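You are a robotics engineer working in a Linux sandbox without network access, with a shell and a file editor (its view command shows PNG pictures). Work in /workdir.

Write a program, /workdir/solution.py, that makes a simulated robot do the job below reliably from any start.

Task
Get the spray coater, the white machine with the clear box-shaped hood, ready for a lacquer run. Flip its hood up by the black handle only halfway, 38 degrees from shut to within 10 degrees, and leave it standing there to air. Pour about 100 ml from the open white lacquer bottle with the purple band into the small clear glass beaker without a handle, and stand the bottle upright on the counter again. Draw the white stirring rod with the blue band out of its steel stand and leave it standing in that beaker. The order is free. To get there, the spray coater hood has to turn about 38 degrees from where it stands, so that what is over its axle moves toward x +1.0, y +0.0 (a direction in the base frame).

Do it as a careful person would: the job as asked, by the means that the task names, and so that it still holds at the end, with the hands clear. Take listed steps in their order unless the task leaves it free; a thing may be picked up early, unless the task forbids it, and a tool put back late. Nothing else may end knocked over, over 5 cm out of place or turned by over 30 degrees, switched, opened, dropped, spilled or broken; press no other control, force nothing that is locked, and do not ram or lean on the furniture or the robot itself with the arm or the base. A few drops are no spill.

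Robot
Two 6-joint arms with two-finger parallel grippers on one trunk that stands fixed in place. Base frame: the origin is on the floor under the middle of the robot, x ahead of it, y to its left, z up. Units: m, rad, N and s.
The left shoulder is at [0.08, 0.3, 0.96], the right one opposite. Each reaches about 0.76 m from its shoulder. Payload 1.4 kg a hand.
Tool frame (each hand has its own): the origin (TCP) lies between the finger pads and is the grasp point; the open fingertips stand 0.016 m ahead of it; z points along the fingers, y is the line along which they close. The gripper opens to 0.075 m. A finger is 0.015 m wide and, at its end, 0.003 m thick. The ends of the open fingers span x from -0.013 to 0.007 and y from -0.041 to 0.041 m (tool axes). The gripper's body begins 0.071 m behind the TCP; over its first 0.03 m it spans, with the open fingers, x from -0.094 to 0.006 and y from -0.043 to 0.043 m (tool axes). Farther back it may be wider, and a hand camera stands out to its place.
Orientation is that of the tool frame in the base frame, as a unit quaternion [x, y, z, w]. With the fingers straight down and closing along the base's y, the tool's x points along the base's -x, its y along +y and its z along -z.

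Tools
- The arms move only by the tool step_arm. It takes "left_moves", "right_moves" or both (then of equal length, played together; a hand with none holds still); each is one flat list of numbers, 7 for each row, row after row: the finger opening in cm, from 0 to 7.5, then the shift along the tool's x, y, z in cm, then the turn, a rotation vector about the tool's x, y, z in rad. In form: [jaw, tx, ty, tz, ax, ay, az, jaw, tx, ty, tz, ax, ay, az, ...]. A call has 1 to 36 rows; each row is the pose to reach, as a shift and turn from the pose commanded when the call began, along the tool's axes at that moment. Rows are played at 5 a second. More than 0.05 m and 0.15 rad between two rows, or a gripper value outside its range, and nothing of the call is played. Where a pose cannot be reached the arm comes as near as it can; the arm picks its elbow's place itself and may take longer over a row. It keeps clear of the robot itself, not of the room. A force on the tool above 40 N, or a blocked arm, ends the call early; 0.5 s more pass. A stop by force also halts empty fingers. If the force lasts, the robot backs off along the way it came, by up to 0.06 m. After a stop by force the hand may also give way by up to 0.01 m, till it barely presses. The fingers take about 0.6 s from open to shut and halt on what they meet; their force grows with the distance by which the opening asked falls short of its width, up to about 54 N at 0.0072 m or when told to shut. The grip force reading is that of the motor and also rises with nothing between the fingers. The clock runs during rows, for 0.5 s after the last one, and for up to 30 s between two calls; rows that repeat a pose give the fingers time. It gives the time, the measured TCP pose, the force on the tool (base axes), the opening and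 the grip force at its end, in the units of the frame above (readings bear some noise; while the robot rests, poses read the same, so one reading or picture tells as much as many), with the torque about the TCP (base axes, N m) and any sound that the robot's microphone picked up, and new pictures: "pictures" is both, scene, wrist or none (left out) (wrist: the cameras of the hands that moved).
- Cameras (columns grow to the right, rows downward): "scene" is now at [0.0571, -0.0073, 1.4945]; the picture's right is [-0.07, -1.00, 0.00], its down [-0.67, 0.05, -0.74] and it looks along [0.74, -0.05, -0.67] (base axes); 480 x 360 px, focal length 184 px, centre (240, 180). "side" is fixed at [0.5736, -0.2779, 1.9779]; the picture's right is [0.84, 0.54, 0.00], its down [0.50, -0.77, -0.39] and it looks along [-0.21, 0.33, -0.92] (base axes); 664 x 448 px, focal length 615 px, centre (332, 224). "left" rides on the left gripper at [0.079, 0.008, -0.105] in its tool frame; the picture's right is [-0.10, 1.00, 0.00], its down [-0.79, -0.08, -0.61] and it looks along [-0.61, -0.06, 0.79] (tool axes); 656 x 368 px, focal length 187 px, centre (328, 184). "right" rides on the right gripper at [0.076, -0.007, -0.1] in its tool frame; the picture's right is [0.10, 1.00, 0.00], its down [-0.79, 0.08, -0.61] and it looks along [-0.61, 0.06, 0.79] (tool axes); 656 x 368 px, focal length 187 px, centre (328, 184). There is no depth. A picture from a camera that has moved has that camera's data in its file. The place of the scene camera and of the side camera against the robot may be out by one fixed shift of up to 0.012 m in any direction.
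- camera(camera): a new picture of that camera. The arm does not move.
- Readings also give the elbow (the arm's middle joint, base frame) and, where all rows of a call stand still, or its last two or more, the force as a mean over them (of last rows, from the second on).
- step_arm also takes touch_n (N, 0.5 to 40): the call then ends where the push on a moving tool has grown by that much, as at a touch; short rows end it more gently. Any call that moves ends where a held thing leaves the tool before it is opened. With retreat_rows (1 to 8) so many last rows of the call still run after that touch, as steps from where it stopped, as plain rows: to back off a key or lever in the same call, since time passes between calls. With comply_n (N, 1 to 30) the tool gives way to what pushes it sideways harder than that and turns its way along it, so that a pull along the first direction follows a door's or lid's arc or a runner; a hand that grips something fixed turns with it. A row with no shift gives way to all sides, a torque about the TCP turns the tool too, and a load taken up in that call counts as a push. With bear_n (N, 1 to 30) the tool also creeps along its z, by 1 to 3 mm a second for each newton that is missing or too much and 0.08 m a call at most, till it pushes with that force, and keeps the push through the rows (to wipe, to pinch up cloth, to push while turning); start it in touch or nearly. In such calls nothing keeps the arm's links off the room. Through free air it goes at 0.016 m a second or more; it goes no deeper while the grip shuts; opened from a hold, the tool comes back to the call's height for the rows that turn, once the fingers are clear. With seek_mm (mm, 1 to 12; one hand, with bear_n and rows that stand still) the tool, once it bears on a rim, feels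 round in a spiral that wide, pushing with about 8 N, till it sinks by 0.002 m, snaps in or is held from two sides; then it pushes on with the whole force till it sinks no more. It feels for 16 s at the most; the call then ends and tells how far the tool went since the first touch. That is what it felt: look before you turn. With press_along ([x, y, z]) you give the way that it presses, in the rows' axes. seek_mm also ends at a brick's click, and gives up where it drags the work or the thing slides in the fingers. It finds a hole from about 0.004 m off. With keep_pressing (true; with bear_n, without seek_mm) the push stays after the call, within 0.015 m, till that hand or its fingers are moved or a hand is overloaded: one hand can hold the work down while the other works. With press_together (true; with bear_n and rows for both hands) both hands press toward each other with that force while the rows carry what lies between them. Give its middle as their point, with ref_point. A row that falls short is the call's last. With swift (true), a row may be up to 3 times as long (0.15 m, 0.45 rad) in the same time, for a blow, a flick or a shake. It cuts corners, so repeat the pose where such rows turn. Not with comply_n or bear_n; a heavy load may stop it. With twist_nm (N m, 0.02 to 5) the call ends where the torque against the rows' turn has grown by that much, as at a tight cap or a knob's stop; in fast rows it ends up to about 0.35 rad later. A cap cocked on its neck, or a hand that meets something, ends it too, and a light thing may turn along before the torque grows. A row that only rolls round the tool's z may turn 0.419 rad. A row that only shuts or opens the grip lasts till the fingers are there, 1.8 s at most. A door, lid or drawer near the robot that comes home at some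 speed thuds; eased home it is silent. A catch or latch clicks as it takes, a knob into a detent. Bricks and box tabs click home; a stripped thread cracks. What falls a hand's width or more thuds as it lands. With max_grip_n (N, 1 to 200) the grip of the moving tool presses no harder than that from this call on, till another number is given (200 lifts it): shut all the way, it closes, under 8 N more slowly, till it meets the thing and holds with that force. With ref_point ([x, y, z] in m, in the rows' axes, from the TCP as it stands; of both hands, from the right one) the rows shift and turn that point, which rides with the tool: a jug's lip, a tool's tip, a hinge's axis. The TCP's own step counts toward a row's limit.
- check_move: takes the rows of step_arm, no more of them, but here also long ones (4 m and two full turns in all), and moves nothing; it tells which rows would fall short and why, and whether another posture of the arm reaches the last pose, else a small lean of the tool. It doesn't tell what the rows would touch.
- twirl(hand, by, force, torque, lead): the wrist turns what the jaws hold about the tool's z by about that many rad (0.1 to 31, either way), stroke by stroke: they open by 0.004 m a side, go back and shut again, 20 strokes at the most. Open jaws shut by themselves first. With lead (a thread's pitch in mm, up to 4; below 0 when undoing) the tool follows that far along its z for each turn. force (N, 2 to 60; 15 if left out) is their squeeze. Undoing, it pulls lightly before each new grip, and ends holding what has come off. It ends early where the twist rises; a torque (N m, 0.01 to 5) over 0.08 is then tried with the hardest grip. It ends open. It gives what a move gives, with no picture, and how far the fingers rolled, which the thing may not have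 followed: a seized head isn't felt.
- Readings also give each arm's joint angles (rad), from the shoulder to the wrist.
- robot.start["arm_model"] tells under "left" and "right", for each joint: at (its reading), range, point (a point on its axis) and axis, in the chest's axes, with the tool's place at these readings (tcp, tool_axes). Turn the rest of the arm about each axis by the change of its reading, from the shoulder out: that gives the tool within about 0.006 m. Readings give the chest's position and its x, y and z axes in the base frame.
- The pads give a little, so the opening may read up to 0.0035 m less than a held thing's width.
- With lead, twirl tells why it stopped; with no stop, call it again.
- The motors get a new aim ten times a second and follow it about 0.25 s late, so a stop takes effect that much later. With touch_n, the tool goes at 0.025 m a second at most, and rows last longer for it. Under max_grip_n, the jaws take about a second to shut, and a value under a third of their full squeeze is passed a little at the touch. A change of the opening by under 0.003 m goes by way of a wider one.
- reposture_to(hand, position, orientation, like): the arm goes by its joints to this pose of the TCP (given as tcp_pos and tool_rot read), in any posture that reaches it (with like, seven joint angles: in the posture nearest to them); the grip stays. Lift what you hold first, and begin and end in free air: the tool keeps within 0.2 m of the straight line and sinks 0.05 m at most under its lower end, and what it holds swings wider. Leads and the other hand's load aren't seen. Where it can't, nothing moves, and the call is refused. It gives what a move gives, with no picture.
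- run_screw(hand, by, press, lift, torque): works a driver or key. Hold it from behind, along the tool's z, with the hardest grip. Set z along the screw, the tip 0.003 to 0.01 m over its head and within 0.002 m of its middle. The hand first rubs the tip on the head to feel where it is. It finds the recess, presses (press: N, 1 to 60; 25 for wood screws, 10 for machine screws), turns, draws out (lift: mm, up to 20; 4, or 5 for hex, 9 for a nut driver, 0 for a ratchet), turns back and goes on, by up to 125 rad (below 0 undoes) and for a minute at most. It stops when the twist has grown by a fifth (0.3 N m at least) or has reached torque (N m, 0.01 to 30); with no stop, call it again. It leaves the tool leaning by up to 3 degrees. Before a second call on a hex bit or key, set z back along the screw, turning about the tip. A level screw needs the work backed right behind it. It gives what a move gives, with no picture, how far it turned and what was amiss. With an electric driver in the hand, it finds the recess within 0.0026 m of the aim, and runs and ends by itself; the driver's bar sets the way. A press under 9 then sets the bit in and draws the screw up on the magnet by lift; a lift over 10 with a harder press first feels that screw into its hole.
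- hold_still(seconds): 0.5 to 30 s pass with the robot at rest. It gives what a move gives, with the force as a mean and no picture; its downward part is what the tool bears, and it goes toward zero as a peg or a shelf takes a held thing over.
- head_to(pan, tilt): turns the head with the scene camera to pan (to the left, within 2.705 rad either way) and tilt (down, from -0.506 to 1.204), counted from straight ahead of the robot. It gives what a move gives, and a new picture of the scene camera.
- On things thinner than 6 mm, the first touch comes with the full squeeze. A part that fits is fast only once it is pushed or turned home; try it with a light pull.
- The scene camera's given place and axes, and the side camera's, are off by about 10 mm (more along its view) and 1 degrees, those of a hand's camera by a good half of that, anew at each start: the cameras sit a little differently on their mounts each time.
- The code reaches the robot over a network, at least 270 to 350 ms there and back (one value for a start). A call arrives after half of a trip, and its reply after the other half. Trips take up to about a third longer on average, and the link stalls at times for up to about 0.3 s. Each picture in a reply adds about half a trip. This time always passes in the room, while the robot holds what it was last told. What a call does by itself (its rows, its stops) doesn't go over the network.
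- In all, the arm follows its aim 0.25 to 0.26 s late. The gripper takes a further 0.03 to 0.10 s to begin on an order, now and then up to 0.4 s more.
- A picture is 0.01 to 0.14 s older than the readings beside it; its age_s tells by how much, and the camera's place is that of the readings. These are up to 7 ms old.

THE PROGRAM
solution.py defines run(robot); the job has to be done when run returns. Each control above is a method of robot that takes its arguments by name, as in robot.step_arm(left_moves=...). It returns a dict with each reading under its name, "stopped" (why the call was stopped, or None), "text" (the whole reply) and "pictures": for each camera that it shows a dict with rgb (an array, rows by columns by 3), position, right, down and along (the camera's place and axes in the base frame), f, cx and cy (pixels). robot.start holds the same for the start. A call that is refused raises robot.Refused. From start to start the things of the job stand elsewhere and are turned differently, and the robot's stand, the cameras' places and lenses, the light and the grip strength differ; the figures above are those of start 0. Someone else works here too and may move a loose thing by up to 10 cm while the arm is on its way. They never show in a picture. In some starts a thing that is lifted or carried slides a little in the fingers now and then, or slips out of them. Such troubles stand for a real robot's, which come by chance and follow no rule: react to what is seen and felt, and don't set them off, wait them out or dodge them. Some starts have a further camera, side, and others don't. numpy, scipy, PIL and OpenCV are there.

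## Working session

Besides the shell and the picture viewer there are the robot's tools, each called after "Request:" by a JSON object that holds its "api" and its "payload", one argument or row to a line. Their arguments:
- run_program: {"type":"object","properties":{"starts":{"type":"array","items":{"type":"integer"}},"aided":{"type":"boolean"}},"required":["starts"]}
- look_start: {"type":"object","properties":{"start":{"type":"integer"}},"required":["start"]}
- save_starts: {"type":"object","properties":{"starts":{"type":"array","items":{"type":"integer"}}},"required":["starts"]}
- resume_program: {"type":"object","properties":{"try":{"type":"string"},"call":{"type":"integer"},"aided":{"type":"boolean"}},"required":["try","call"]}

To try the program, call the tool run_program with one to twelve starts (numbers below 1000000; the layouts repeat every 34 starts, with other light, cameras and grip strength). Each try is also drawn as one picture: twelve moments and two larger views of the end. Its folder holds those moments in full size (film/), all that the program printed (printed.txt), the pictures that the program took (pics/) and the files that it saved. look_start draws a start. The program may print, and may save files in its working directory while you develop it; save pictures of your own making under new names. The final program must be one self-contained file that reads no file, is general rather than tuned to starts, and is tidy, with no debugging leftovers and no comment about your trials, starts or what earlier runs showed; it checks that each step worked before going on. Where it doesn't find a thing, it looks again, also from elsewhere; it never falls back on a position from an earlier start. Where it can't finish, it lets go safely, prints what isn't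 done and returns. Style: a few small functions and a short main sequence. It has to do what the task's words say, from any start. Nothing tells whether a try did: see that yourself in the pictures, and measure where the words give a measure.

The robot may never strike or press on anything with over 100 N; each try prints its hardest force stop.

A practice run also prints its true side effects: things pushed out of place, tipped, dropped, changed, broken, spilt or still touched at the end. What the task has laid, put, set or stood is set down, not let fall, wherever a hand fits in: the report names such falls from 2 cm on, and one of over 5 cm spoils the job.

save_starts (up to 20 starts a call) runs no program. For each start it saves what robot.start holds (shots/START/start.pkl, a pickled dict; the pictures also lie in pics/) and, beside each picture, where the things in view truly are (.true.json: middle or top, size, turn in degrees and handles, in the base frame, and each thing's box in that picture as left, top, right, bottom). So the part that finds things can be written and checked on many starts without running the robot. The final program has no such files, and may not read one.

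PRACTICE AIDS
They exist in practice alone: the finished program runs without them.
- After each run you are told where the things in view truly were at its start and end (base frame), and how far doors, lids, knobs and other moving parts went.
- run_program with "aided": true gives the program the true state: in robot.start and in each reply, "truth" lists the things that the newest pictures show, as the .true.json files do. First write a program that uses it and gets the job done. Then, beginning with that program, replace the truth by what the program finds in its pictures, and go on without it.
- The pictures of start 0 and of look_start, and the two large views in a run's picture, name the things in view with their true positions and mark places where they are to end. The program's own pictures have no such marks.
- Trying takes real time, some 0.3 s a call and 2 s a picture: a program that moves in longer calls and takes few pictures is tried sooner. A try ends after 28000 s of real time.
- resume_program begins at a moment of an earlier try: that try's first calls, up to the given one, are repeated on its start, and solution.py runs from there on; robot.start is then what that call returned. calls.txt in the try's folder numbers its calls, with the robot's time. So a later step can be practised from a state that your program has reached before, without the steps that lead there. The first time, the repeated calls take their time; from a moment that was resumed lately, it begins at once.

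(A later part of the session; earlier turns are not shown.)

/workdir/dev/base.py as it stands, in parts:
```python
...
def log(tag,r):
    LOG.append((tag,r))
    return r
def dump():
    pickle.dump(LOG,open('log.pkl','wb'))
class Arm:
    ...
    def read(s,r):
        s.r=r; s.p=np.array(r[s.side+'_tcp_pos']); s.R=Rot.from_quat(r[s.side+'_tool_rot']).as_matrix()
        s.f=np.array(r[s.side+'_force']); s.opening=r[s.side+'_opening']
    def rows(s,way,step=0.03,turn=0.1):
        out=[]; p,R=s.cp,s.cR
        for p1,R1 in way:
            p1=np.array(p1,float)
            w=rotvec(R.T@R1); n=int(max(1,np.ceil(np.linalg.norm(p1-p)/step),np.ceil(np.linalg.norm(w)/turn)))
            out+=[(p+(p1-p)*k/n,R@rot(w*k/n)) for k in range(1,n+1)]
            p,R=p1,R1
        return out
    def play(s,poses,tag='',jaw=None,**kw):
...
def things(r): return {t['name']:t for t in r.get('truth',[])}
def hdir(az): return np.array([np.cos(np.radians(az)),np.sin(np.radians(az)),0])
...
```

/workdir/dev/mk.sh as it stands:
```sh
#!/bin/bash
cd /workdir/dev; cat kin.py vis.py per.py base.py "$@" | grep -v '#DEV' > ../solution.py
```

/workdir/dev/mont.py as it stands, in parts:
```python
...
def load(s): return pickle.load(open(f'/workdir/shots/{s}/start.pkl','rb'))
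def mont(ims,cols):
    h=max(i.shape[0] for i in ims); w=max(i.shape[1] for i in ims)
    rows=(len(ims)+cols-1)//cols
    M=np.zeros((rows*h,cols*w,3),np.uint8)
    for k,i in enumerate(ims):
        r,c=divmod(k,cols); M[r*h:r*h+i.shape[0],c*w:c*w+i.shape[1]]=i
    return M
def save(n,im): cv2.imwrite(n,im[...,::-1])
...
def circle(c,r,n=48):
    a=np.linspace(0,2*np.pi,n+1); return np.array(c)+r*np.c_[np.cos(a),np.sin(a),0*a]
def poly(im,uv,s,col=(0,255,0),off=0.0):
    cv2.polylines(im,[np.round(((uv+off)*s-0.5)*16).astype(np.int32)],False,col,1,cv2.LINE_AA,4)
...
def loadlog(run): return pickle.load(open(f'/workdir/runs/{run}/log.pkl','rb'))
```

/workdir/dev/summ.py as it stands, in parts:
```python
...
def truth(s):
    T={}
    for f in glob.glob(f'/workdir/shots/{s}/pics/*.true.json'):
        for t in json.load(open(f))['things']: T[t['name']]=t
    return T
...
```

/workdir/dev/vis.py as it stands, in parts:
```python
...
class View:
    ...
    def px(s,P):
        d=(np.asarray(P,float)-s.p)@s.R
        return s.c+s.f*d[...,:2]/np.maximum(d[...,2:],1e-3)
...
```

View /tmp/a.png

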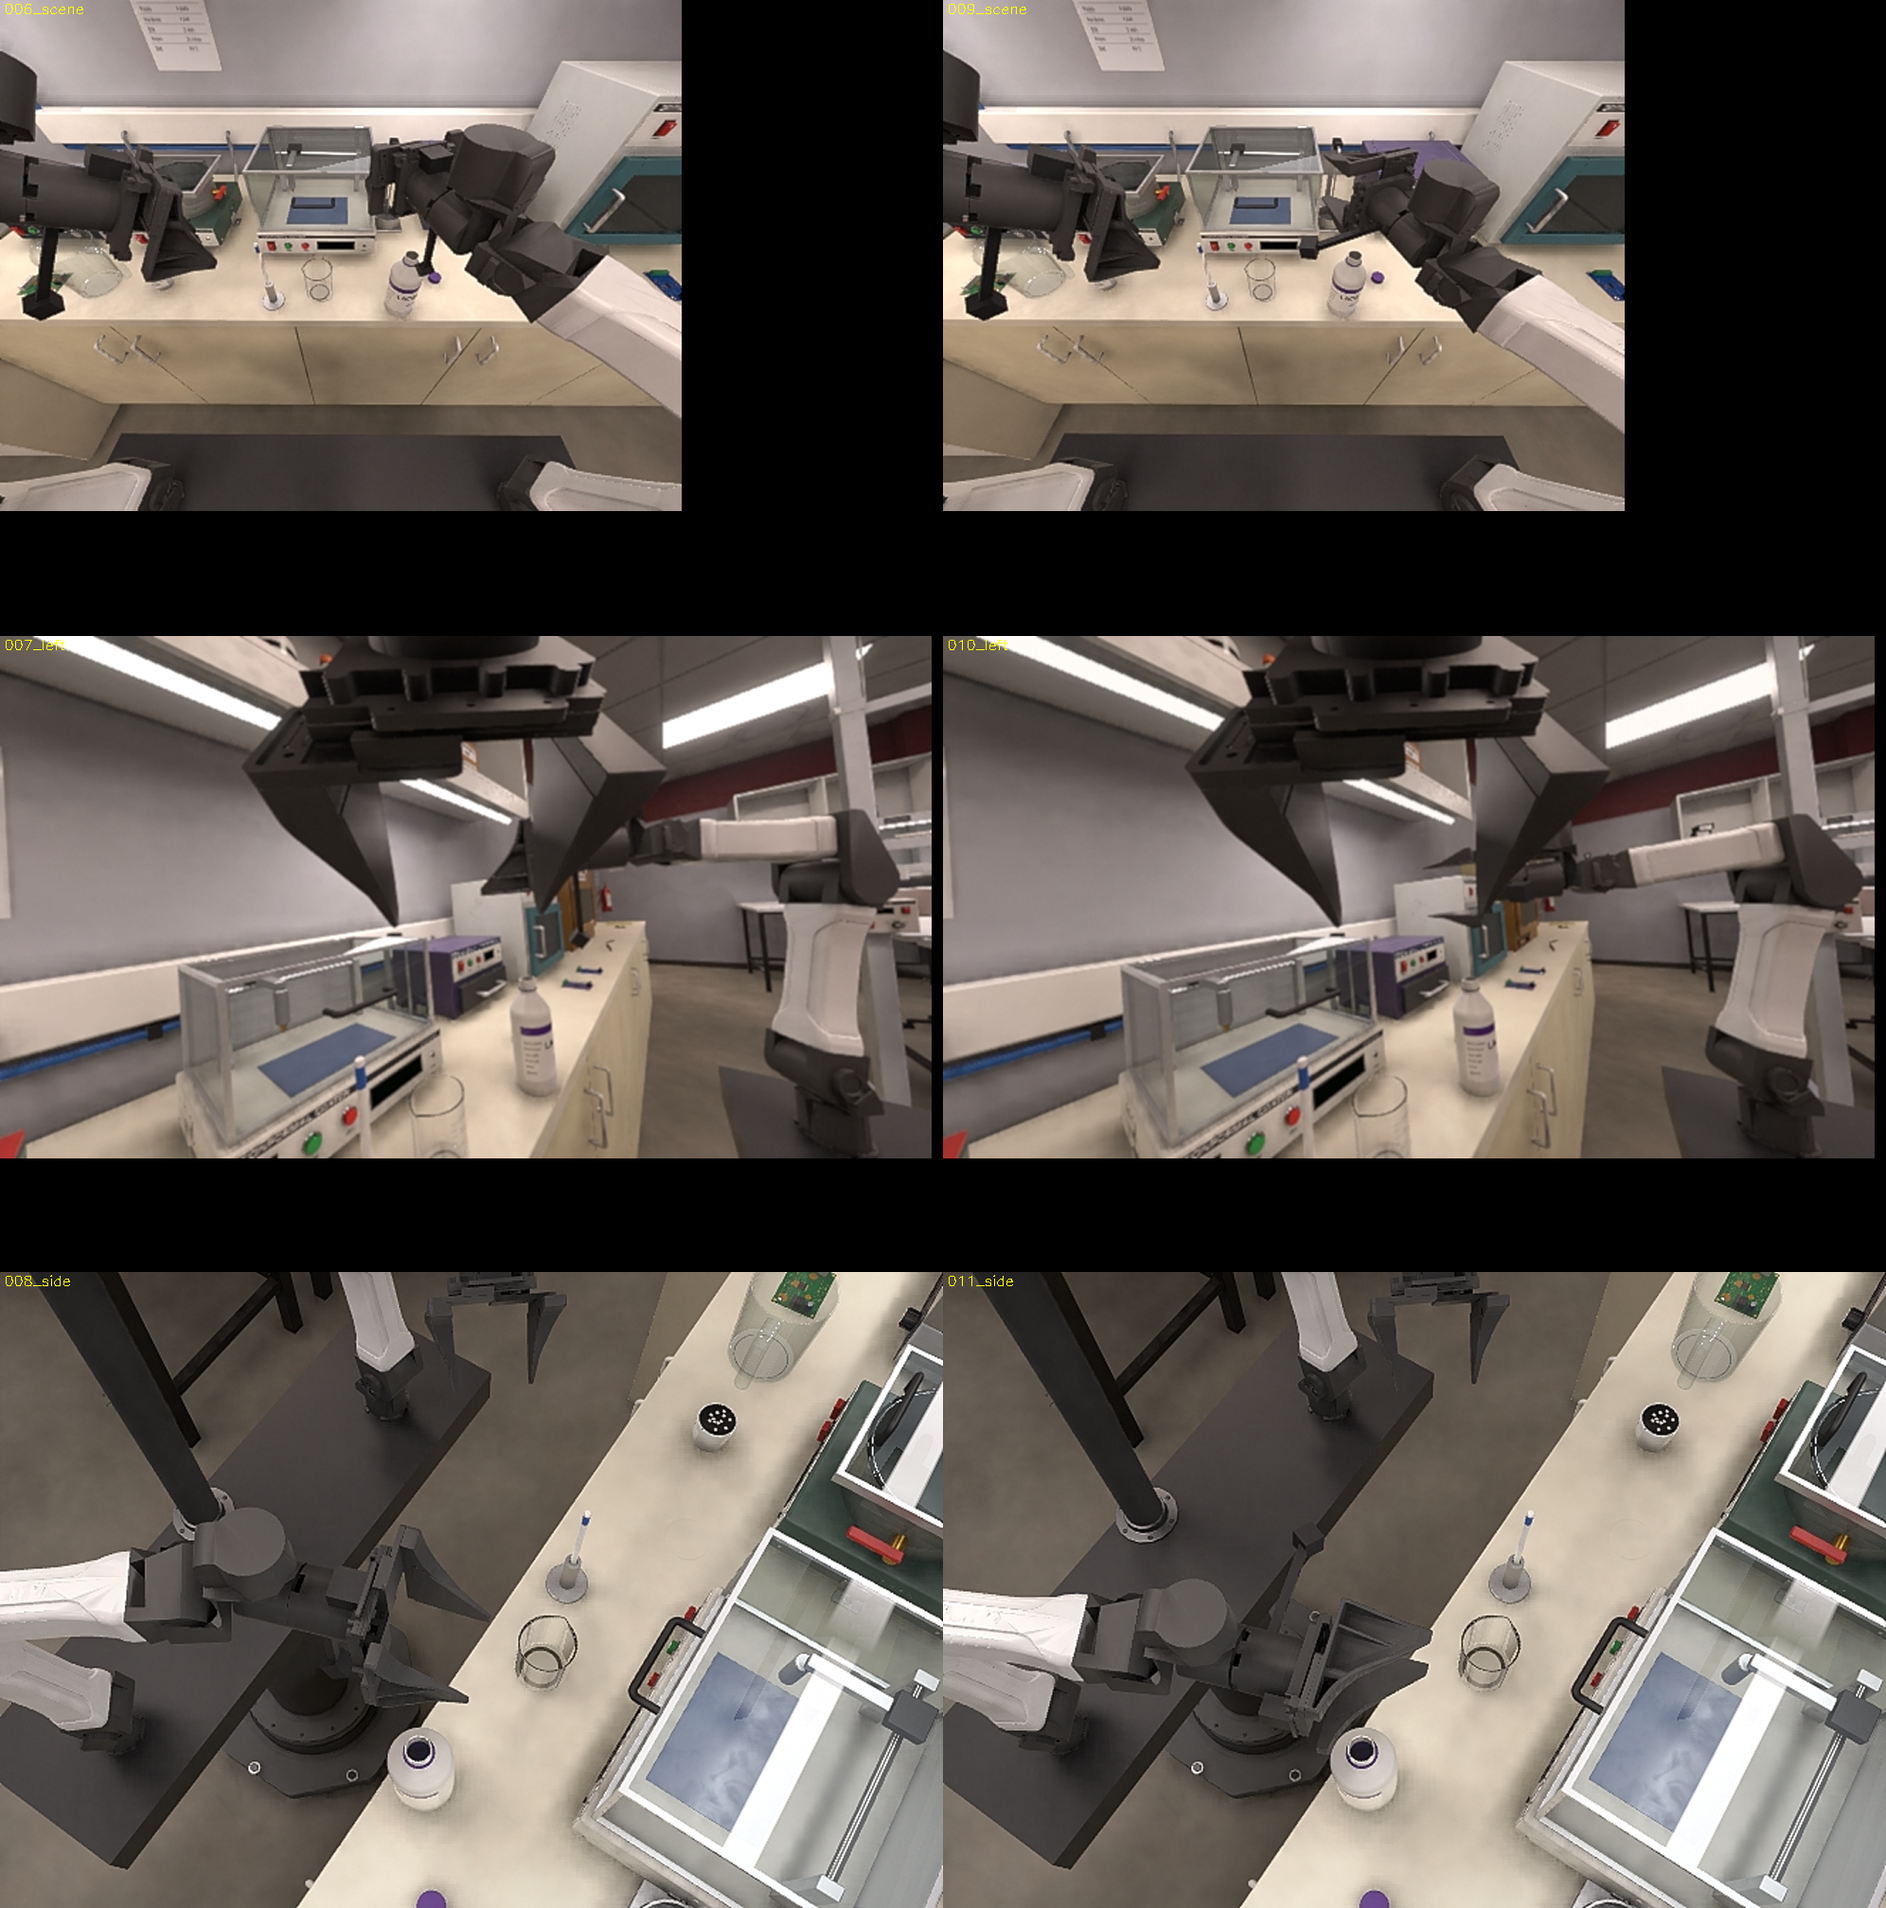

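```bash
mkdir -p /workdir/dev/s && cd /workdir/dev && cat > s/a_geo.py <<'EOF'
import itertools

import cv2
import numpy as np
from scipy.spatial.transform import Rotation

X, Y, Z = np.eye(3)
COUNTER = 0.9

BOTTLE_R, BOTTLE_H, NECK_R = 0.0353, 0.188, 0.0135
BEAKER_R, BEAKER_H = 0.034, 0.095
ROD_R, ROD_L, STAND_H = 0.004, 0.2, 0.075
HANDLE, HINGE = np.array([0, 0, 0.198]), np.array([0.317, 0, 0.268])


def unit(a):
    return a / np.maximum(np.linalg.norm(a, axis=-1, keepdims=True), 1e-9)


def rot(vector):
    return Rotation.from_rotvec(vector).as_matrix()


def rotvec(matrix):
    return Rotation.from_matrix(matrix).as_rotvec()


def turn(axis, degrees):
    return rot(np.radians(degrees) * axis)


def heading(azimuth):
    return turn(Z, azimuth) @ X


def tool(azimuth, pitch, roll=0):
    """Orientation of a hand that points to azimuth, pitched down; roll 0 has its camera below."""
    return turn(Z, azimuth) @ turn(Y, 90 + pitch) @ turn(Z, roll)


def between(poses, step, angle):
    """The poses after the first, filled in so that no step is longer than this (m, rad)."""
    filled = []
    for (p, R), (q, S) in zip(poses, poses[1:]):
        w = rotvec(R.T @ S)
        n = int(max(np.linalg.norm(q - p) / step, np.linalg.norm(w) / angle)) + 1
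        filled += [(p + (q - p) * k / n, R @ rot(w * k / n)) for k in range(1, n + 1)]
    return filled
EOF
cat > pl.py <<'EOF'
exec(open('/workdir/dev/s/a_geo.py').read())
from mont import *; from summ import truth
import time
def joint_room(model,chest,p,R):
    free=np.ptp(model['range'],axis=1)>0
    at,span,points,axes=(np.array(model[k])[free] for k in('at','range','point','axis'))
    q=np.zeros((len(p),6))
    for _ in range(25):
        M,t,P,A=np.eye(3)[None],np.array(chest)[None],[],[]
        for point,axis,angle in zip(points,axes,q.T):
            P.append(np.broadcast_to(M@point+t,p.shape)); A.append(np.broadcast_to(M@axis,p.shape))
            M=M@rot(angle[:,None]*axis); t=P[-1]-M@point
        tcp=M@model['tcp']+t; A=np.stack(A,1)
        e=np.c_[p-tcp,0.2*rotvec(R@model['tool_axes']@M.transpose(0,2,1))]
        J=np.concatenate([np.cross(A,tcp[:,None]-np.stack(P,1)),0.2*A],-1)
        dq=np.linalg.solve(J@J.transpose(0,2,1)+1e-4*np.eye(6),J@e[...,None])[...,0]
        q=np.clip(q+dq/np.maximum(1,np.abs(dq).max(1,keepdims=True)/0.4),*(span.T-at))
    return np.minimum(at+q-span[:,0],span[:,1]-at-q).min(1)-20*np.linalg.norm(e,axis=1),at+q
FB=np.array([(-3,2,10,7),(-8,4,-8,12),(-4,7,-35,13),(-30,7,-35,13),(-8,12,-62,16),(-44,12,-60,16),(-80,12,-64,16)])/1000
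BB=np.array([(-18,22,-93,26),(-70,22,-93,26),(-44,0,-125,34),(-44,0,-170,40),(-44,0,-215,50),(82,0,-110,22),(35,0,-125,15)])/1000
def hand_balls(o):
    h=np.r_[FB+(0,o/2,0,0),BB]; return np.r_[h,h[h[:,1]>0]*(1,-1,1,1)]
def box(P,lo,hi):
    d=np.maximum(np.array(lo)-P,P-np.array(hi)); return np.linalg.norm(np.maximum(d,0),axis=-1)+np.minimum(d.max(-1),0)
def post(P,r,h):
    return box(np.stack([np.hypot(P[...,0],P[...,1]),P[...,2]],-1),(-1,-1),(r,h))
def dist(W,P,skip=()):
    C=P-W['coater']; H=(C-HINGE)@turn(Y,W['hood'])+HINGE
    D=dict(counter=box(C,(-.2,-2,-1),(1,2,0)),base=box(C,(.012,-.168,0),(.33,.168,.09)),back=box(C*(1,0,1)+np.abs(C)*Y,(.04,.17,0),(1,2,.27)),
      hood=box(H,(.032,-.162,.09),(.32,.162,.27)),handle=box(H,(-.005,-.055,.193),(.035,.055,.203)))
    D['bottle']=np.minimum(post(P-W['bottle'],BOTTLE_R,.15),post(P-W['bottle'],.017,BOTTLE_H))
    D['beaker']=post(P-W['beaker'],BEAKER_R+.003,BEAKER_H)
    D['stand']=np.minimum(post(P-W['rod'],.028,.008),post(P-W['rod'],.01,STAND_H)); D['rod']=post(P-W['rod'],.005,.21)
    return {k:v for k,v in D.items() if k not in skip}
def gaps(W,poses,balls,skip=()):
    p,R=map(np.array,zip(*poses)); P=p[:,None]+balls[:,:3]@R.transpose(0,2,1)
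    D={k:(v-balls[:,3]).min() for k,v in dist(W,P,skip).items()}
    k=min(D,key=D.get); return D[k],k
def world(s,hood=38):
    T=truth(s); g=lambda n:np.r_[T[n]['centre'][:2],.9]
    return dict(coater=np.r_[T['spray coater hood']['handles'][0][:2],.9],hood=hood,bottle=g('lacquer bottle'),beaker=g('lab beaker'),rod=g('stirring rod'))
D0=load(0)
def rooms(side,ways):
    p,R=map(np.array,zip(*[x for w in ways for x in w])); r,q=joint_room(D0['arm_model'][side],D0['chest position'],p,R)
    return r.reshape(len(ways),-1).min(1)
BOT=np.array([(h,r) for h,r in((.01,.038),(.04,.036),(.07,.036),(.1,.036),(.13,.036),(.16,.02),(.18,.015))])
GH=0.08; GP=20
def pourway(W,az,d,up=0.04):
    G=tool(0,GP); out=[]
    for th,al,hi in zip([0,30,45,60,72,88],[-.1,-.06,-.035,-.015,-.012,-.012],[.125,.11,.09,.062,up+.008,up]):
        B=turn(heading(d+90),th); lip=W['beaker']+al*heading(d)+(BEAKER_H+hi)*Z
        out.append((lip-B@((BOTTLE_H-GH)*Z+NECK_R*heading(d)),B@tool(az,GP)))
    return out
if __name__=='__main__':
  held=np.c_[(BOT[:,:1]-GH)*Z@tool(0,GP),BOT[:,1]]
  for s in range(34):
    W=world(s); t0=time.time()
    azs=range(-30,61,10); ways=[[(W['bottle']+GH*Z-b*heading(a)+u*Z,tool(a,GP)) for b,u in((.13,.03),(.07,0),(0.035,0),(0,0),(0,.07))] for a in azs]
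    rm=rooms('right',ways); gp=[gaps(W,w,hand_balls(.075),('bottle','counter')) for w in ways]
    print(s,'grasp',' '.join('%d:%d/%d'%(a,1000*g[0],np.degrees(r)) for a,g,r in zip(azs,gp,rm) if r>.05 and g[0]>.01))
    C=[(d-90+sp,d) for d in range(30,131,10) for sp in(0,15,30,45,60)]; ways=[pourway(W,*c) for c in C]
    rm=rooms('right',ways); gp=[min(gaps(W,w,hand_balls(.07),('bottle',)),gaps(W,w,held,('bottle','counter','beaker'))) for w in ways]
    o=sorted(zip(C,gp,rm),key=lambda x:-(min(x[1][0],.03)+min(x[2]-.2,0)*.2-abs(x[0][0]+90-x[0][1]-20)*1e-4))
    print('   pour',' | '.join('az%d d%d sp%d: %d %s/%d'%(c[0],c[1],c[0]+90-c[1],1000*g[0],g[1],np.degrees(r)) for c,g,r in o[:4]),'%.1fs'%(time.time()-t0))
EOF
python pl.py
```

```text
0 grasp -30:97/7 -20:107/18 -10:119/24 0:121/27 10:124/23 20:126/21 30:130/21 40:134/25 50:136/29 60:131/20
   pour az45 d90 sp45: 33 beaker/17 | az55 d100 sp45: 33 beaker/32 | az65 d110 sp45: 24 base/43 | az30 d90 sp30: 18 beaker/32 0.2s
1 grasp -10:16/29 0:27/32 10:35/26 20:37/24 30:40/26 40:42/31 50:45/32 60:50/22
   pour az35 d80 sp45: 33 beaker/17 | az45 d90 sp45: 33 beaker/32 | az55 d100 sp45: 33 beaker/44 | az65 d110 sp45: 33 beaker/35 0.2s
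2 grasp -30:62/21 -20:67/30 -10:73/33 0:80/27 10:87/25 20:82/26 30:75/31 40:68/33 50:62/23 60:56/18
   pour az45 d90 sp45: 33 beaker/20 | az55 d100 sp45: 33 beaker/35 | az65 d110 sp45: 33 beaker/43 | az75 d120 sp45: 32 base/33 0.2s
3 grasp -30:93/18 -20:95/21 -10:99/28 0:101/23 10:104/20 20:109/20 30:115/22 40:121/28 50:128/22 60:131/18
   pour az35 d80 sp45: 33 beaker/21 | az45 d90 sp45: 33 beaker/35 | az30 d90 sp30: 18 beaker/42 | az20 d80 sp30: 18 beaker/33 0.2s
4 grasp -30:22/20 -20:27/27 -10:32/38 0:39/39 10:46/34 20:53/33 30:49/35 40:44/41 50:41/34 60:38/24
   pour az20 d80 sp30: 18 beaker/31 | az5 d80 sp15: 4 beaker/21 | az-5 d70 sp15: 4 beaker/13 | az15 d90 sp15: 3 base/31 0.2s
5 grasp -30:120/18 -20:125/22 -10:130/31 0:135/25 10:141/22 20:142/22 30:137/24 40:132/29 50:129/24 60:126/18
   pour az15 d90 sp15: 4 beaker/23 | az30 d90 sp30: 5 base/8 | az0 d90 sp0: -9 beaker/19 | az5 d80 sp15: 4 beaker/6 0.2s
6 grasp -30:29/20 -20:33/28 -10:36/40 0:39/35 10:41/31 20:45/30 30:50/34 40:57/40 50:63/30 60:70/22
   pour az35 d80 sp45: 33 beaker/19 | az45 d90 sp45: 33 beaker/34 | az55 d100 sp45: 26 back/40 | az40 d100 sp30: 18 beaker/40 0.2s
7 grasp -30:25/25 -20:29/36 -10:31/39 0:34/34 10:39/32 20:40/34 30:35/39 40:30/36 50:27/25 60:24/19
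   pour az15 d90 sp15: 3 base/7 | az0 d90 sp0: -9 beaker/16 | az25 d100 sp15: -26 base/31 | az10 d100 sp0: -26 base/28 0.1s
8 grasp -20:100/18 -10:106/21 0:113/30 10:107/41 20:101/34 30:95/31 40:90/31 50:87/35 60:84/40
   pour az0 d90 sp0: -9 beaker/8 | az10 d100 sp0: -22 base/26 | az25 d100 sp15: -22 base/7 | az35 d110 sp15: -50 base/34 0.2s
9 grasp -20:62/18 -10:65/23 0:67/33 10:70/36 20:74/30 30:80/28 40:86/30 50:85/35 60:77/35
   pour az30 d90 sp30: 18 beaker/34 | az15 d90 sp15: 4 beaker/25 | az5 d80 sp15: 4 beaker/16 | az25 d100 sp15: -9 base/36 0.2s
10 grasp -30:58/23 -20:60/33 -10:63/34 0:68/29 10:74/27 20:74/29 30:69/35 40:64/32 50:61/23 60:58/18
   pour az10 d70 sp30: 18 beaker/22 | az20 d80 sp30: 16 base/34 | az35 d80 sp45: 16 base/16 | az5 d80 sp15: 4 beaker/25 0.1s
11 grasp -30:11/18 -20:18/22 -10:22/32 0:24/39 10:28/32 20:30/30 30:34/31 40:39/35 50:45/37 60:50/26
   pour az35 d80 sp45: 33 beaker/13 | az45 d90 sp45: 31 base/30 | az30 d90 sp30: 18 beaker/39 | az20 d80 sp30: 18 beaker/31 0.1s
12 grasp -20:15/26 -10:24/37 0:35/37 10:40/32 20:42/30 30:45/33 40:48/39 50:51/33 60:53/23
   pour az35 d80 sp45: 33 beaker/18 | az45 d90 sp45: 33 beaker/33 | az55 d100 sp45: 33 beaker/44 | az70 d100 sp60: 39 base/15 0.1s
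13 grasp -10:17/28 0:24/38 10:17/52 20:11/49
   pour az65 d110 sp45: 33 beaker/23 | az50 d110 sp30: 18 beaker/42 | az40 d100 sp30: 18 beaker/34 | az30 d90 sp30: 18 beaker/10 0.1s
14 grasp -30:84/18 -20:89/22 -10:95/32 0:102/30 10:106/25 20:99/24 30:93/26 40:86/32 50:81/29 60:76/20
   pour az15 d90 sp15: -1 base/23 | az0 d90 sp0: -9 beaker/19 | az-10 d80 sp0: -9 beaker/7 | az25 d100 sp15: -31 base/34 0.1s
15 grasp -20:94/18 -10:105/21 0:114/30 10:107/42 20:101/35 30:96/31 40:91/31 50:86/35 60:78/41
   pour az50 d110 sp30: 17 base/42 | az40 d100 sp30: 18 beaker/9 | az15 d90 sp15: 4 beaker/16 | az35 d110 sp15: 4 beaker/36 0.1s
16 grasp -30:84/15 -20:88/20 -10:93/28 0:99/38 10:106/31 20:112/27 30:107/27 40:102/31 50:99/39 60:95/27
   pour az20 d110 sp0: -54 base/-14 | az45 d120 sp15: -70 base/-25 | az40 d130 sp0: -70 base/-28 | az35 d110 sp15: -54 base/-35 0.1s
17 grasp -30:33/18 -20:44/21 -10:53/29 0:55/37 10:58/30 20:60/27 30:63/28 40:68/32 50:73/37 60:80/26
   pour az45 d90 sp45: 33 beaker/23 | az55 d100 sp45: 33 beaker/37 | az65 d110 sp45: 33 beaker/39 | az75 d120 sp45: 30 back/30 0.2s
18 grasp 10:12/38
   pour az25 d70 sp45: 33 beaker/18 | az35 d80 sp45: 33 beaker/33 | az45 d90 sp45: 33 beaker/44 | az55 d100 sp45: 33 beaker/35 0.1s
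19 grasp -20:20/23 -10:35/33 0:46/33 10:56/28 20:66/26 30:68/28 40:71/34 50:73/31 60:76/22
   pour az35 d80 sp45: 33 beaker/14 | az45 d90 sp45: 33 beaker/30 | az55 d100 sp45: 33 beaker/42 | az65 d110 sp45: 33 beaker/37 0.1s
20 grasp 
   pour az55 d100 sp45: 33 beaker/27 | az65 d110 sp45: 33 beaker/40 | az75 d120 sp45: 33 beaker/38 | az45 d90 sp45: 33 beaker/11 0.3s
21 grasp -30:55/29 -20:58/37 -10:60/30 0:65/27 10:70/28 20:69/32 30:64/37 40:59/25 50:56/19 60:53/7
   pour az35 d80 sp45: 33 beaker/19 | az45 d90 sp45: 33 beaker/34 | az55 d100 sp45: 27 base/44 | az70 d100 sp60: 27 base/17 0.1s
22 grasp -20:64/18 -10:75/21 0:81/29 10:84/35 20:87/29 30:89/26 40:93/27 50:98/31 60:95/35
   pour az55 d100 sp45: 33 beaker/18 | az65 d110 sp45: 33 beaker/33 | az50 d110 sp30: 18 beaker/44 | az30 d90 sp30: 18 beaker/26 0.3s
23 grasp -30:23/18 -20:38/23 -10:45/33 0:52/42 10:59/36 20:54/33 30:47/34 40:40/38 50:33/39 60:27/28
   pour az45 d90 sp45: 33 beaker/17 | az55 d100 sp45: 28 base/32 | az40 d100 sp30: 18 beaker/42 | az30 d90 sp30: 18 beaker/34 0.3s
24 grasp -20:12/27 -10:23/38 0:30/42 10:37/36 20:44/35 30:40/37 40:35/43 50:32/36 60:29/25
   pour az45 d90 sp45: 33 beaker/27 | az55 d100 sp45: 33 beaker/40 | az65 d110 sp45: 33 beaker/38 | az35 d80 sp45: 33 beaker/11 0.2s
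25 grasp -30:14/20 -20:16/28 -10:19/39 0:21/47 10:24/42 20:19/40 30:14/42
   pour az55 d100 sp45: 33 beaker/19 | az30 d90 sp30: 18 beaker/30 | az40 d100 sp30: 18 beaker/37 | az50 d110 sp30: 18 beaker/46 0.2s
26 grasp -30:89/20 -20:94/28 -10:100/39 0:107/33 10:100/30 20:94/29 30:89/33 40:84/40 50:80/29 60:73/21
   pour az30 d90 sp30: 18 beaker/38 | az20 d80 sp30: 18 beaker/23 | az15 d90 sp15: 4 beaker/31 | az5 d80 sp15: 4 beaker/21 0.2s
27 grasp -30:23/22 -20:41/31 -10:44/43 0:46/50 10:49/45 20:43/44 30:38/47 40:33/50 50:30/37 60:27/26
   pour az55 d100 sp45: 33 beaker/27 | az40 d100 sp30: 18 beaker/46 | az30 d90 sp30: 18 beaker/37 | az20 d80 sp30: 18 beaker/25 0.2s
28 grasp -30:33/18 -20:38/24 -10:44/33 0:51/41 10:58/35 20:58/33 30:51/34 40:44/39 50:37/38 60:30/27
   pour az30 d90 sp30: 18 beaker/34 | az20 d80 sp30: 18 beaker/16 | az40 d100 sp30: 8 base/42 | az55 d100 sp45: 8 base/27 0.2s
29 grasp 10:12/37 20:19/37 30:15/42 40:10/42
   pour az30 d90 sp30: 18 beaker/34 | az20 d80 sp30: 18 beaker/10 | az15 d90 sp15: 4 beaker/25 | az5 d80 sp15: 4 beaker/16 0.2s
30 grasp -20:13/30 -10:19/43 0:26/38 10:20/34 20:13/34
   pour az10 d70 sp30: 18 beaker/20 | az20 d80 sp30: 18 base/33 | az35 d80 sp45: 18 base/15 | az5 d80 sp15: 4 beaker/24 0.1s
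31 grasp -30:25/25 -20:30/36 -10:36/35 0:43/30 10:50/29 20:57/31 30:53/37 40:48/32 50:45/23 60:39/18
   pour az35 d80 sp45: 33 beaker/18 | az45 d90 sp45: 33 beaker/33 | az55 d100 sp45: 33 beaker/45 | az65 d110 sp45: 29 base/35 0.1s
32 grasp -30:49/22 -20:53/30 -10:55/41 0:58/34 10:63/31 20:57/31 30:52/35 40:47/40 50:44/28 60:41/20
   pour az15 d90 sp15: 4 beaker/21 | az25 d100 sp15: -8 base/32 | az40 d100 sp30: -8 base/26 | az10 d100 sp0: -9 beaker/28 0.1s
33 grasp -20:10/25 -10:21/35 0:28/47 10:30/41 20:34/38 30:36/39 40:39/43 50:43/41 60:49/29
   pour az45 d90 sp45: 33 beaker/19 | az55 d100 sp45: 33 beaker/34 | az65 d110 sp45: 28 back/38 | az40 d100 sp30: 18 beaker/46 0.2s
```

```bash
cd /workdir/dev && cat > t20.py <<'EOF'
from pl import *
from vis import View
L=loadlog('005_start0')
r=[r for t,r in L if t=='t84' and 'right' in r['pictures']][0]
v=View(r['pictures']['right']); p=np.array(r['right_tcp_pos']); R=Rotation.from_quat(r['right_tool_rot']).as_matrix()
v.p=R.T@(v.p-p); v.R=R.T@v.R
ims=[]
for up_ in(.045,.06):
  im=up(v.rgb,1.5)
  for sp,col in((0,(255,0,0)),(15,(0,255,0)),(30,(0,0,255)),(45,(255,255,0))):
    W=dict(beaker=np.zeros(3)); pp,RR=pourway(W,sp,90,up_)[-1]
    for h in(0,.03): poly(im,v.px((circle((0,0,h),.033)-pp)@RR),1.5,col,.5)
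  ims.append(im[::-1,::-1])
for t in('t78','t82'):
  r=[r for tt,r in L if tt==t and 'right' in r['pictures']][0]; ims.append(up(r['pictures']['right']['rgb'],1.5)[::-1,::-1])
save('/tmp/a.png',mont(ims,2))
EOF
python t20.py
```

```text
(no output)
```

View /tmp/a.png

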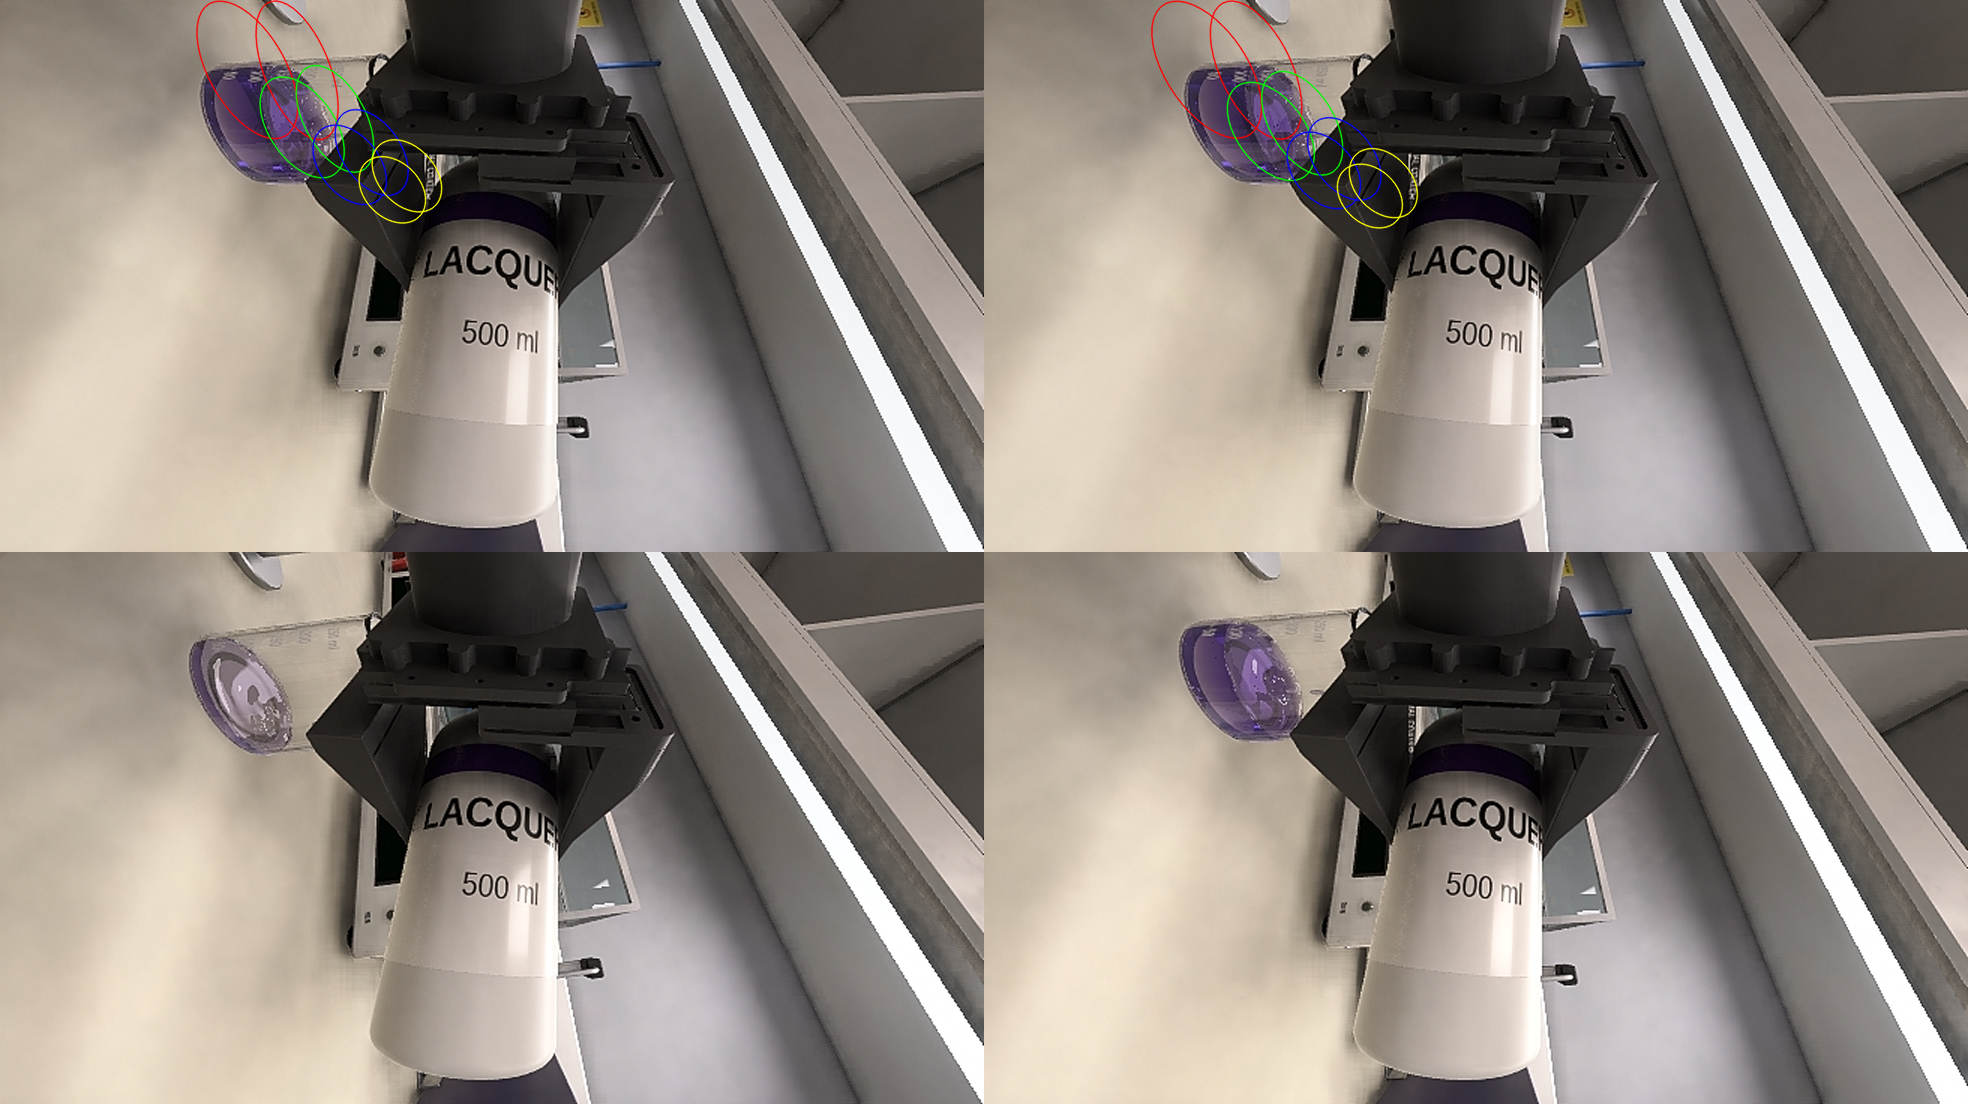

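```bash
cd /workdir/dev && sed -i 's/back=box(C\*(1,0,1)+np.abs(C)\*Y,(.04,.17,0),(1,2,.27))/left=box(C,(.04,.2,0),(1,2,.25)),right=box(C,(.1,-2,0),(1,-.17,.27))/' pl.py && cat > t21.py <<'EOF'
from pl import *
def pourway(W,d,sg,sp,up):
    out=[]; az=d-sg*(90-sp)
    for th,al,hi in zip([0,30,45,60,72,88],[-.1,-.06,-.035,-.015,-.012,-.012],[.135,.12,.105,.085,up+.006,up]):
        B=turn(heading(d+90),th); lip=W['beaker']+al*heading(d)+(BEAKER_H+hi)*Z
        out.append((lip-B@((BOTTLE_H-GH)*Z+NECK_R*heading(d)),B@tool(az,GP)))
    return out
held=np.c_[(BOT[:,:1]-GH)*Z@tool(0,GP),BOT[:,1]]
def best(W):
    res={}
    for side in('right','left'):
        azs=range(-70,71,10); ways=[[(W['bottle']+GH*Z-b*heading(a)+u*Z,tool(a,GP)) for b,u in((.13,.03),(.07,0),(0.035,0),(0,0),(0,.07))] for a in azs]
        rm=rooms(side,ways); gp=[gaps(W,w,hand_balls(.075),('bottle','counter')) for w in ways]
        g=max(zip(azs,gp,rm),key=lambda x:min(x[1][0],.04)+min(x[2]-.25,0)*.1)
        C=[(az+sg*(90-sp),sg,sp,.065) for az in range(-60,61,8) for sg in(1,-1) for sp in(8,)]; ways=[pourway(W,*c) for c in C]
        rm=rooms(side,ways); gp=[min(gaps(W,w,hand_balls(.07),('bottle','beaker')),gaps(W,w,held,('bottle','counter','beaker'))) for w in ways]
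        o=max(zip(C,gp,rm),key=lambda x:(min(x[1][0],.04)+min(x[2]-.25,0)*.1))
        res[side]='grasp az%d %d %s/%d  pour d%d: %d %s/%d (bk %d)'%(g[0],1000*g[1][0],g[1][1],np.degrees(g[2]),o[0][0],1000*o[1][0],o[1][1],np.degrees(o[2]),1000*gaps(W,pourway(W,*o[0]),hand_balls(.07),('bottle','base','stand','rod','hood','left','right','counter'))[0])
    return res
for s in range(34):
    r=best(world(s)); print('%2d R %-62s L %s'%(s,r['right'],r['left']))
EOF
python t21.py
```

```text
 0 R grasp az-20 107 beaker/18  pour d86: 74 counter/14 (bk 20)     L grasp az-60 43 beaker/48  pour d46: 47 rod/33 (bk 20)
 1 R grasp az30 40 beaker/26  pour d86: 93 counter/17 (bk 20)       L grasp az0 27 beaker/24  pour d30: 52 rod/35 (bk 20)
 2 R grasp az-40 57 base/18  pour d94: 86 counter/20 (bk 20)        L grasp az-50 49 beaker/45  pour d30: 55 rod/35 (bk 20)
 3 R grasp az-30 93 beaker/18  pour d78: 57 base/19 (bk 20)         L grasp az-70 46 beaker/59  pour d46: 50 rod/31 (bk 20)
 4 R grasp az10 46 base/34  pour d-22: 32 stand/26 (bk 20)          L grasp az-10 32 base/40  pour d70: 42 base/27 (bk 20)
 5 R grasp az-30 120 hood/18  pour d86: 13 base/16 (bk 20)          L grasp az-70 92 hood/57  pour d70: 38 rod/29 (bk 20)
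 6 R grasp az10 41 beaker/31  pour d78: 61 counter/23 (bk 20)       L grasp az-10 36 beaker/22  pour d46: 59 rod/31 (bk 20)
 7 R grasp az20 45 base/34  pour d86: 11 base/7 (bk 20)             L grasp az-40 24 base/11  pour d78: 17 rod/28 (bk 20)
 8 R grasp az-20 100 base/18  pour d-22: 14 stand/35 (bk 20)        L grasp az-60 77 hood/44  pour d78: 31 base/29 (bk 20)
 9 R grasp az-20 62 beaker/18  pour d-30: 45 stand/35 (bk 20)       L grasp az-40 49 beaker/39  pour d62: 53 rod/30 (bk 20)
10 R grasp az-40 55 base/18  pour d-38: 52 stand/36 (bk 20)         L grasp az-50 51 hood/24  pour d54: 56 rod/30 (bk 20)
11 R grasp az50 45 beaker/37  pour d78: 53 base/15 (bk 20)          L grasp az0 24 beaker/28  pour d62: 61 rod/28 (bk 20)
12 R grasp az10 40 beaker/32  pour d78: 67 counter/14 (bk 20)       L grasp az0 35 beaker/9  pour d46: 41 rod/31 (bk 20)
13 R grasp az0 24 base/38  pour d94: 73 counter/16 (bk 20)          L grasp az0 24 base/39  pour d38: 53 rod/27 (bk 20)
14 R grasp az-30 84 base/18  pour d86: 6 base/16 (bk 20)            L grasp az-70 47 rod/52  pour d78: 22 rod/28 (bk 20)
15 R grasp az-20 94 beaker/18  pour d94: 64 counter/16 (bk 20)      L grasp az-50 43 beaker/37  pour d54: 51 rod/35 (bk 20)
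16 R grasp az-30 84 base/15  pour d-22: -42 stand/-29 (bk 20)       L grasp az-70 61 hood/46  pour d86: 11 base/30 (bk 20)
17 R grasp az-20 44 beaker/21  pour d86: 81 counter/20 (bk 20)      L grasp az-20 44 beaker/49  pour d22: 63 rod/23 (bk 20)
18 R grasp az60 40 beaker/21  pour d78: 64 counter/22 (bk 20)       L grasp az-30 -12 beaker/-2  pour d30: 44 rod/34 (bk 20)
19 R grasp az0 46 beaker/33  pour d-86: 40 rod/22 (bk 20)           L grasp az0 46 beaker/25  pour d22: 74 rod/31 (bk 20)
20 R grasp az70 40 base/19  pour d94: 97 counter/15 (bk 20)         L grasp az-30 -2 base/25  pour d22: 53 rod/20 (bk 20)
21 R grasp az-50 49 hood/18  pour d78: 69 counter/14 (bk 20)        L grasp az-50 49 hood/-11  pour d46: 50 rod/31 (bk 20)
22 R grasp az-20 64 beaker/18  pour d94: 72 counter/18 (bk 20)      L grasp az-30 54 beaker/39  pour d38: 49 rod/33 (bk 20)
23 R grasp az-10 45 base/33  pour d86: 63 counter/17 (bk 20)        L grasp az-10 45 base/41  pour d54: 40 rod/31 (bk 20)
24 R grasp az20 44 base/35  pour d86: 72 counter/18 (bk 20)         L grasp az-10 23 base/41  pour d30: 62 rod/36 (bk 20)
25 R grasp az40 41 base/48  pour d94: 64 counter/20 (bk 20)         L grasp az-10 19 base/36  pour d38: 55 rod/34 (bk 20)
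26 R grasp az-30 89 base/20  pour d78: 47 rod/15 (bk 20)            L grasp az-60 52 beaker/52  pour d78: 47 rod/26 (bk 20)
27 R grasp az-20 41 base/31  pour d86: 61 base/23 (bk 20)           L grasp az-20 41 base/12  pour d22: 66 rod/19 (bk 20)
28 R grasp az-10 44 base/33  pour d86: 45 base/18 (bk 20)           L grasp az-10 44 base/41  pour d70: 41 rod/28 (bk 20)
29 R grasp az50 39 base/30  pour d86: 34 base/18 (bk 20)            L grasp az-30 -6 base/10  pour d62: 45 rod/30 (bk 20)
30 R grasp az0 26 base/38  pour d-22: 44 stand/21 (bk 20)           L grasp az-20 13 base/23  pour d62: 42 rod/28 (bk 20)
31 R grasp az0 43 base/30  pour d86: 78 counter/20 (bk 20)          L grasp az-40 21 base/12  pour d38: 57 rod/33 (bk 20)
32 R grasp az-40 47 base/18  pour d86: 22 rod/14 (bk 20)            L grasp az-50 41 base/44  pour d86: 22 rod/26 (bk 20)
33 R grasp az50 43 beaker/41  pour d86: 66 counter/22 (bk 20)       L grasp az0 28 beaker/33  pour d22: 77 rod/21 (bk 20)
```

```bash
cd /workdir/dev && cat > e4.py <<'EOF'
def run(robot):
    log('start',robot.start)
    T=things(robot.start)
    L,R=Arm(robot,'left'),Arm(robot,'right')
    for a,sg in((L,1),(R,-1)):
        a.play(a.rows([((0.26,a.p[1],1.0),tool(0,85)),((0.25,sg*0.40,1.08),tool(0,45))],0.045,0.14),'park',pictures='wrist')
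    r=log('head',robot.head_to(pan=0,tilt=0.8)); T.update(things(r))
    H=np.array(T['spray coater hood']['handles'][0]); b=np.r_[T['lacquer bottle']['centre'][:2],.9]; rod=np.r_[T['stirring rod']['centre'][:2],.9]
    R.play(R.rows([((0.30,b[1]-.03,1.05),tool(10,25)),(b+.11*Z-.125*hdir(10),tool(10,20))],.045,.14),'bot',pictures='both')
    R.play(R.rows([((0.30,b[1]-.03,1.05),tool(10,25)),((0.25,-.4,1.08),tool(0,45))],.045,.14),'park2')
    G=tool(0,45); L.play(L.rows([((0.3,rod[1],1.12),G),(rod+.18*Z-.1*G[:,2],G)],.045,.14),'rod',pictures='wrist')
    G=tool(0,40,-90); L.play(L.rows([((0.38,rod[1],1.24),tool(0,35)),((0.4,H[1]+.05,1.24),tool(0,35,-90)),(H-.13*G[:,2],G)],.045,.14),'hood',pictures='wrist')
    dump()
EOF
./mk.sh e4.py
```

```text
(no output)
```

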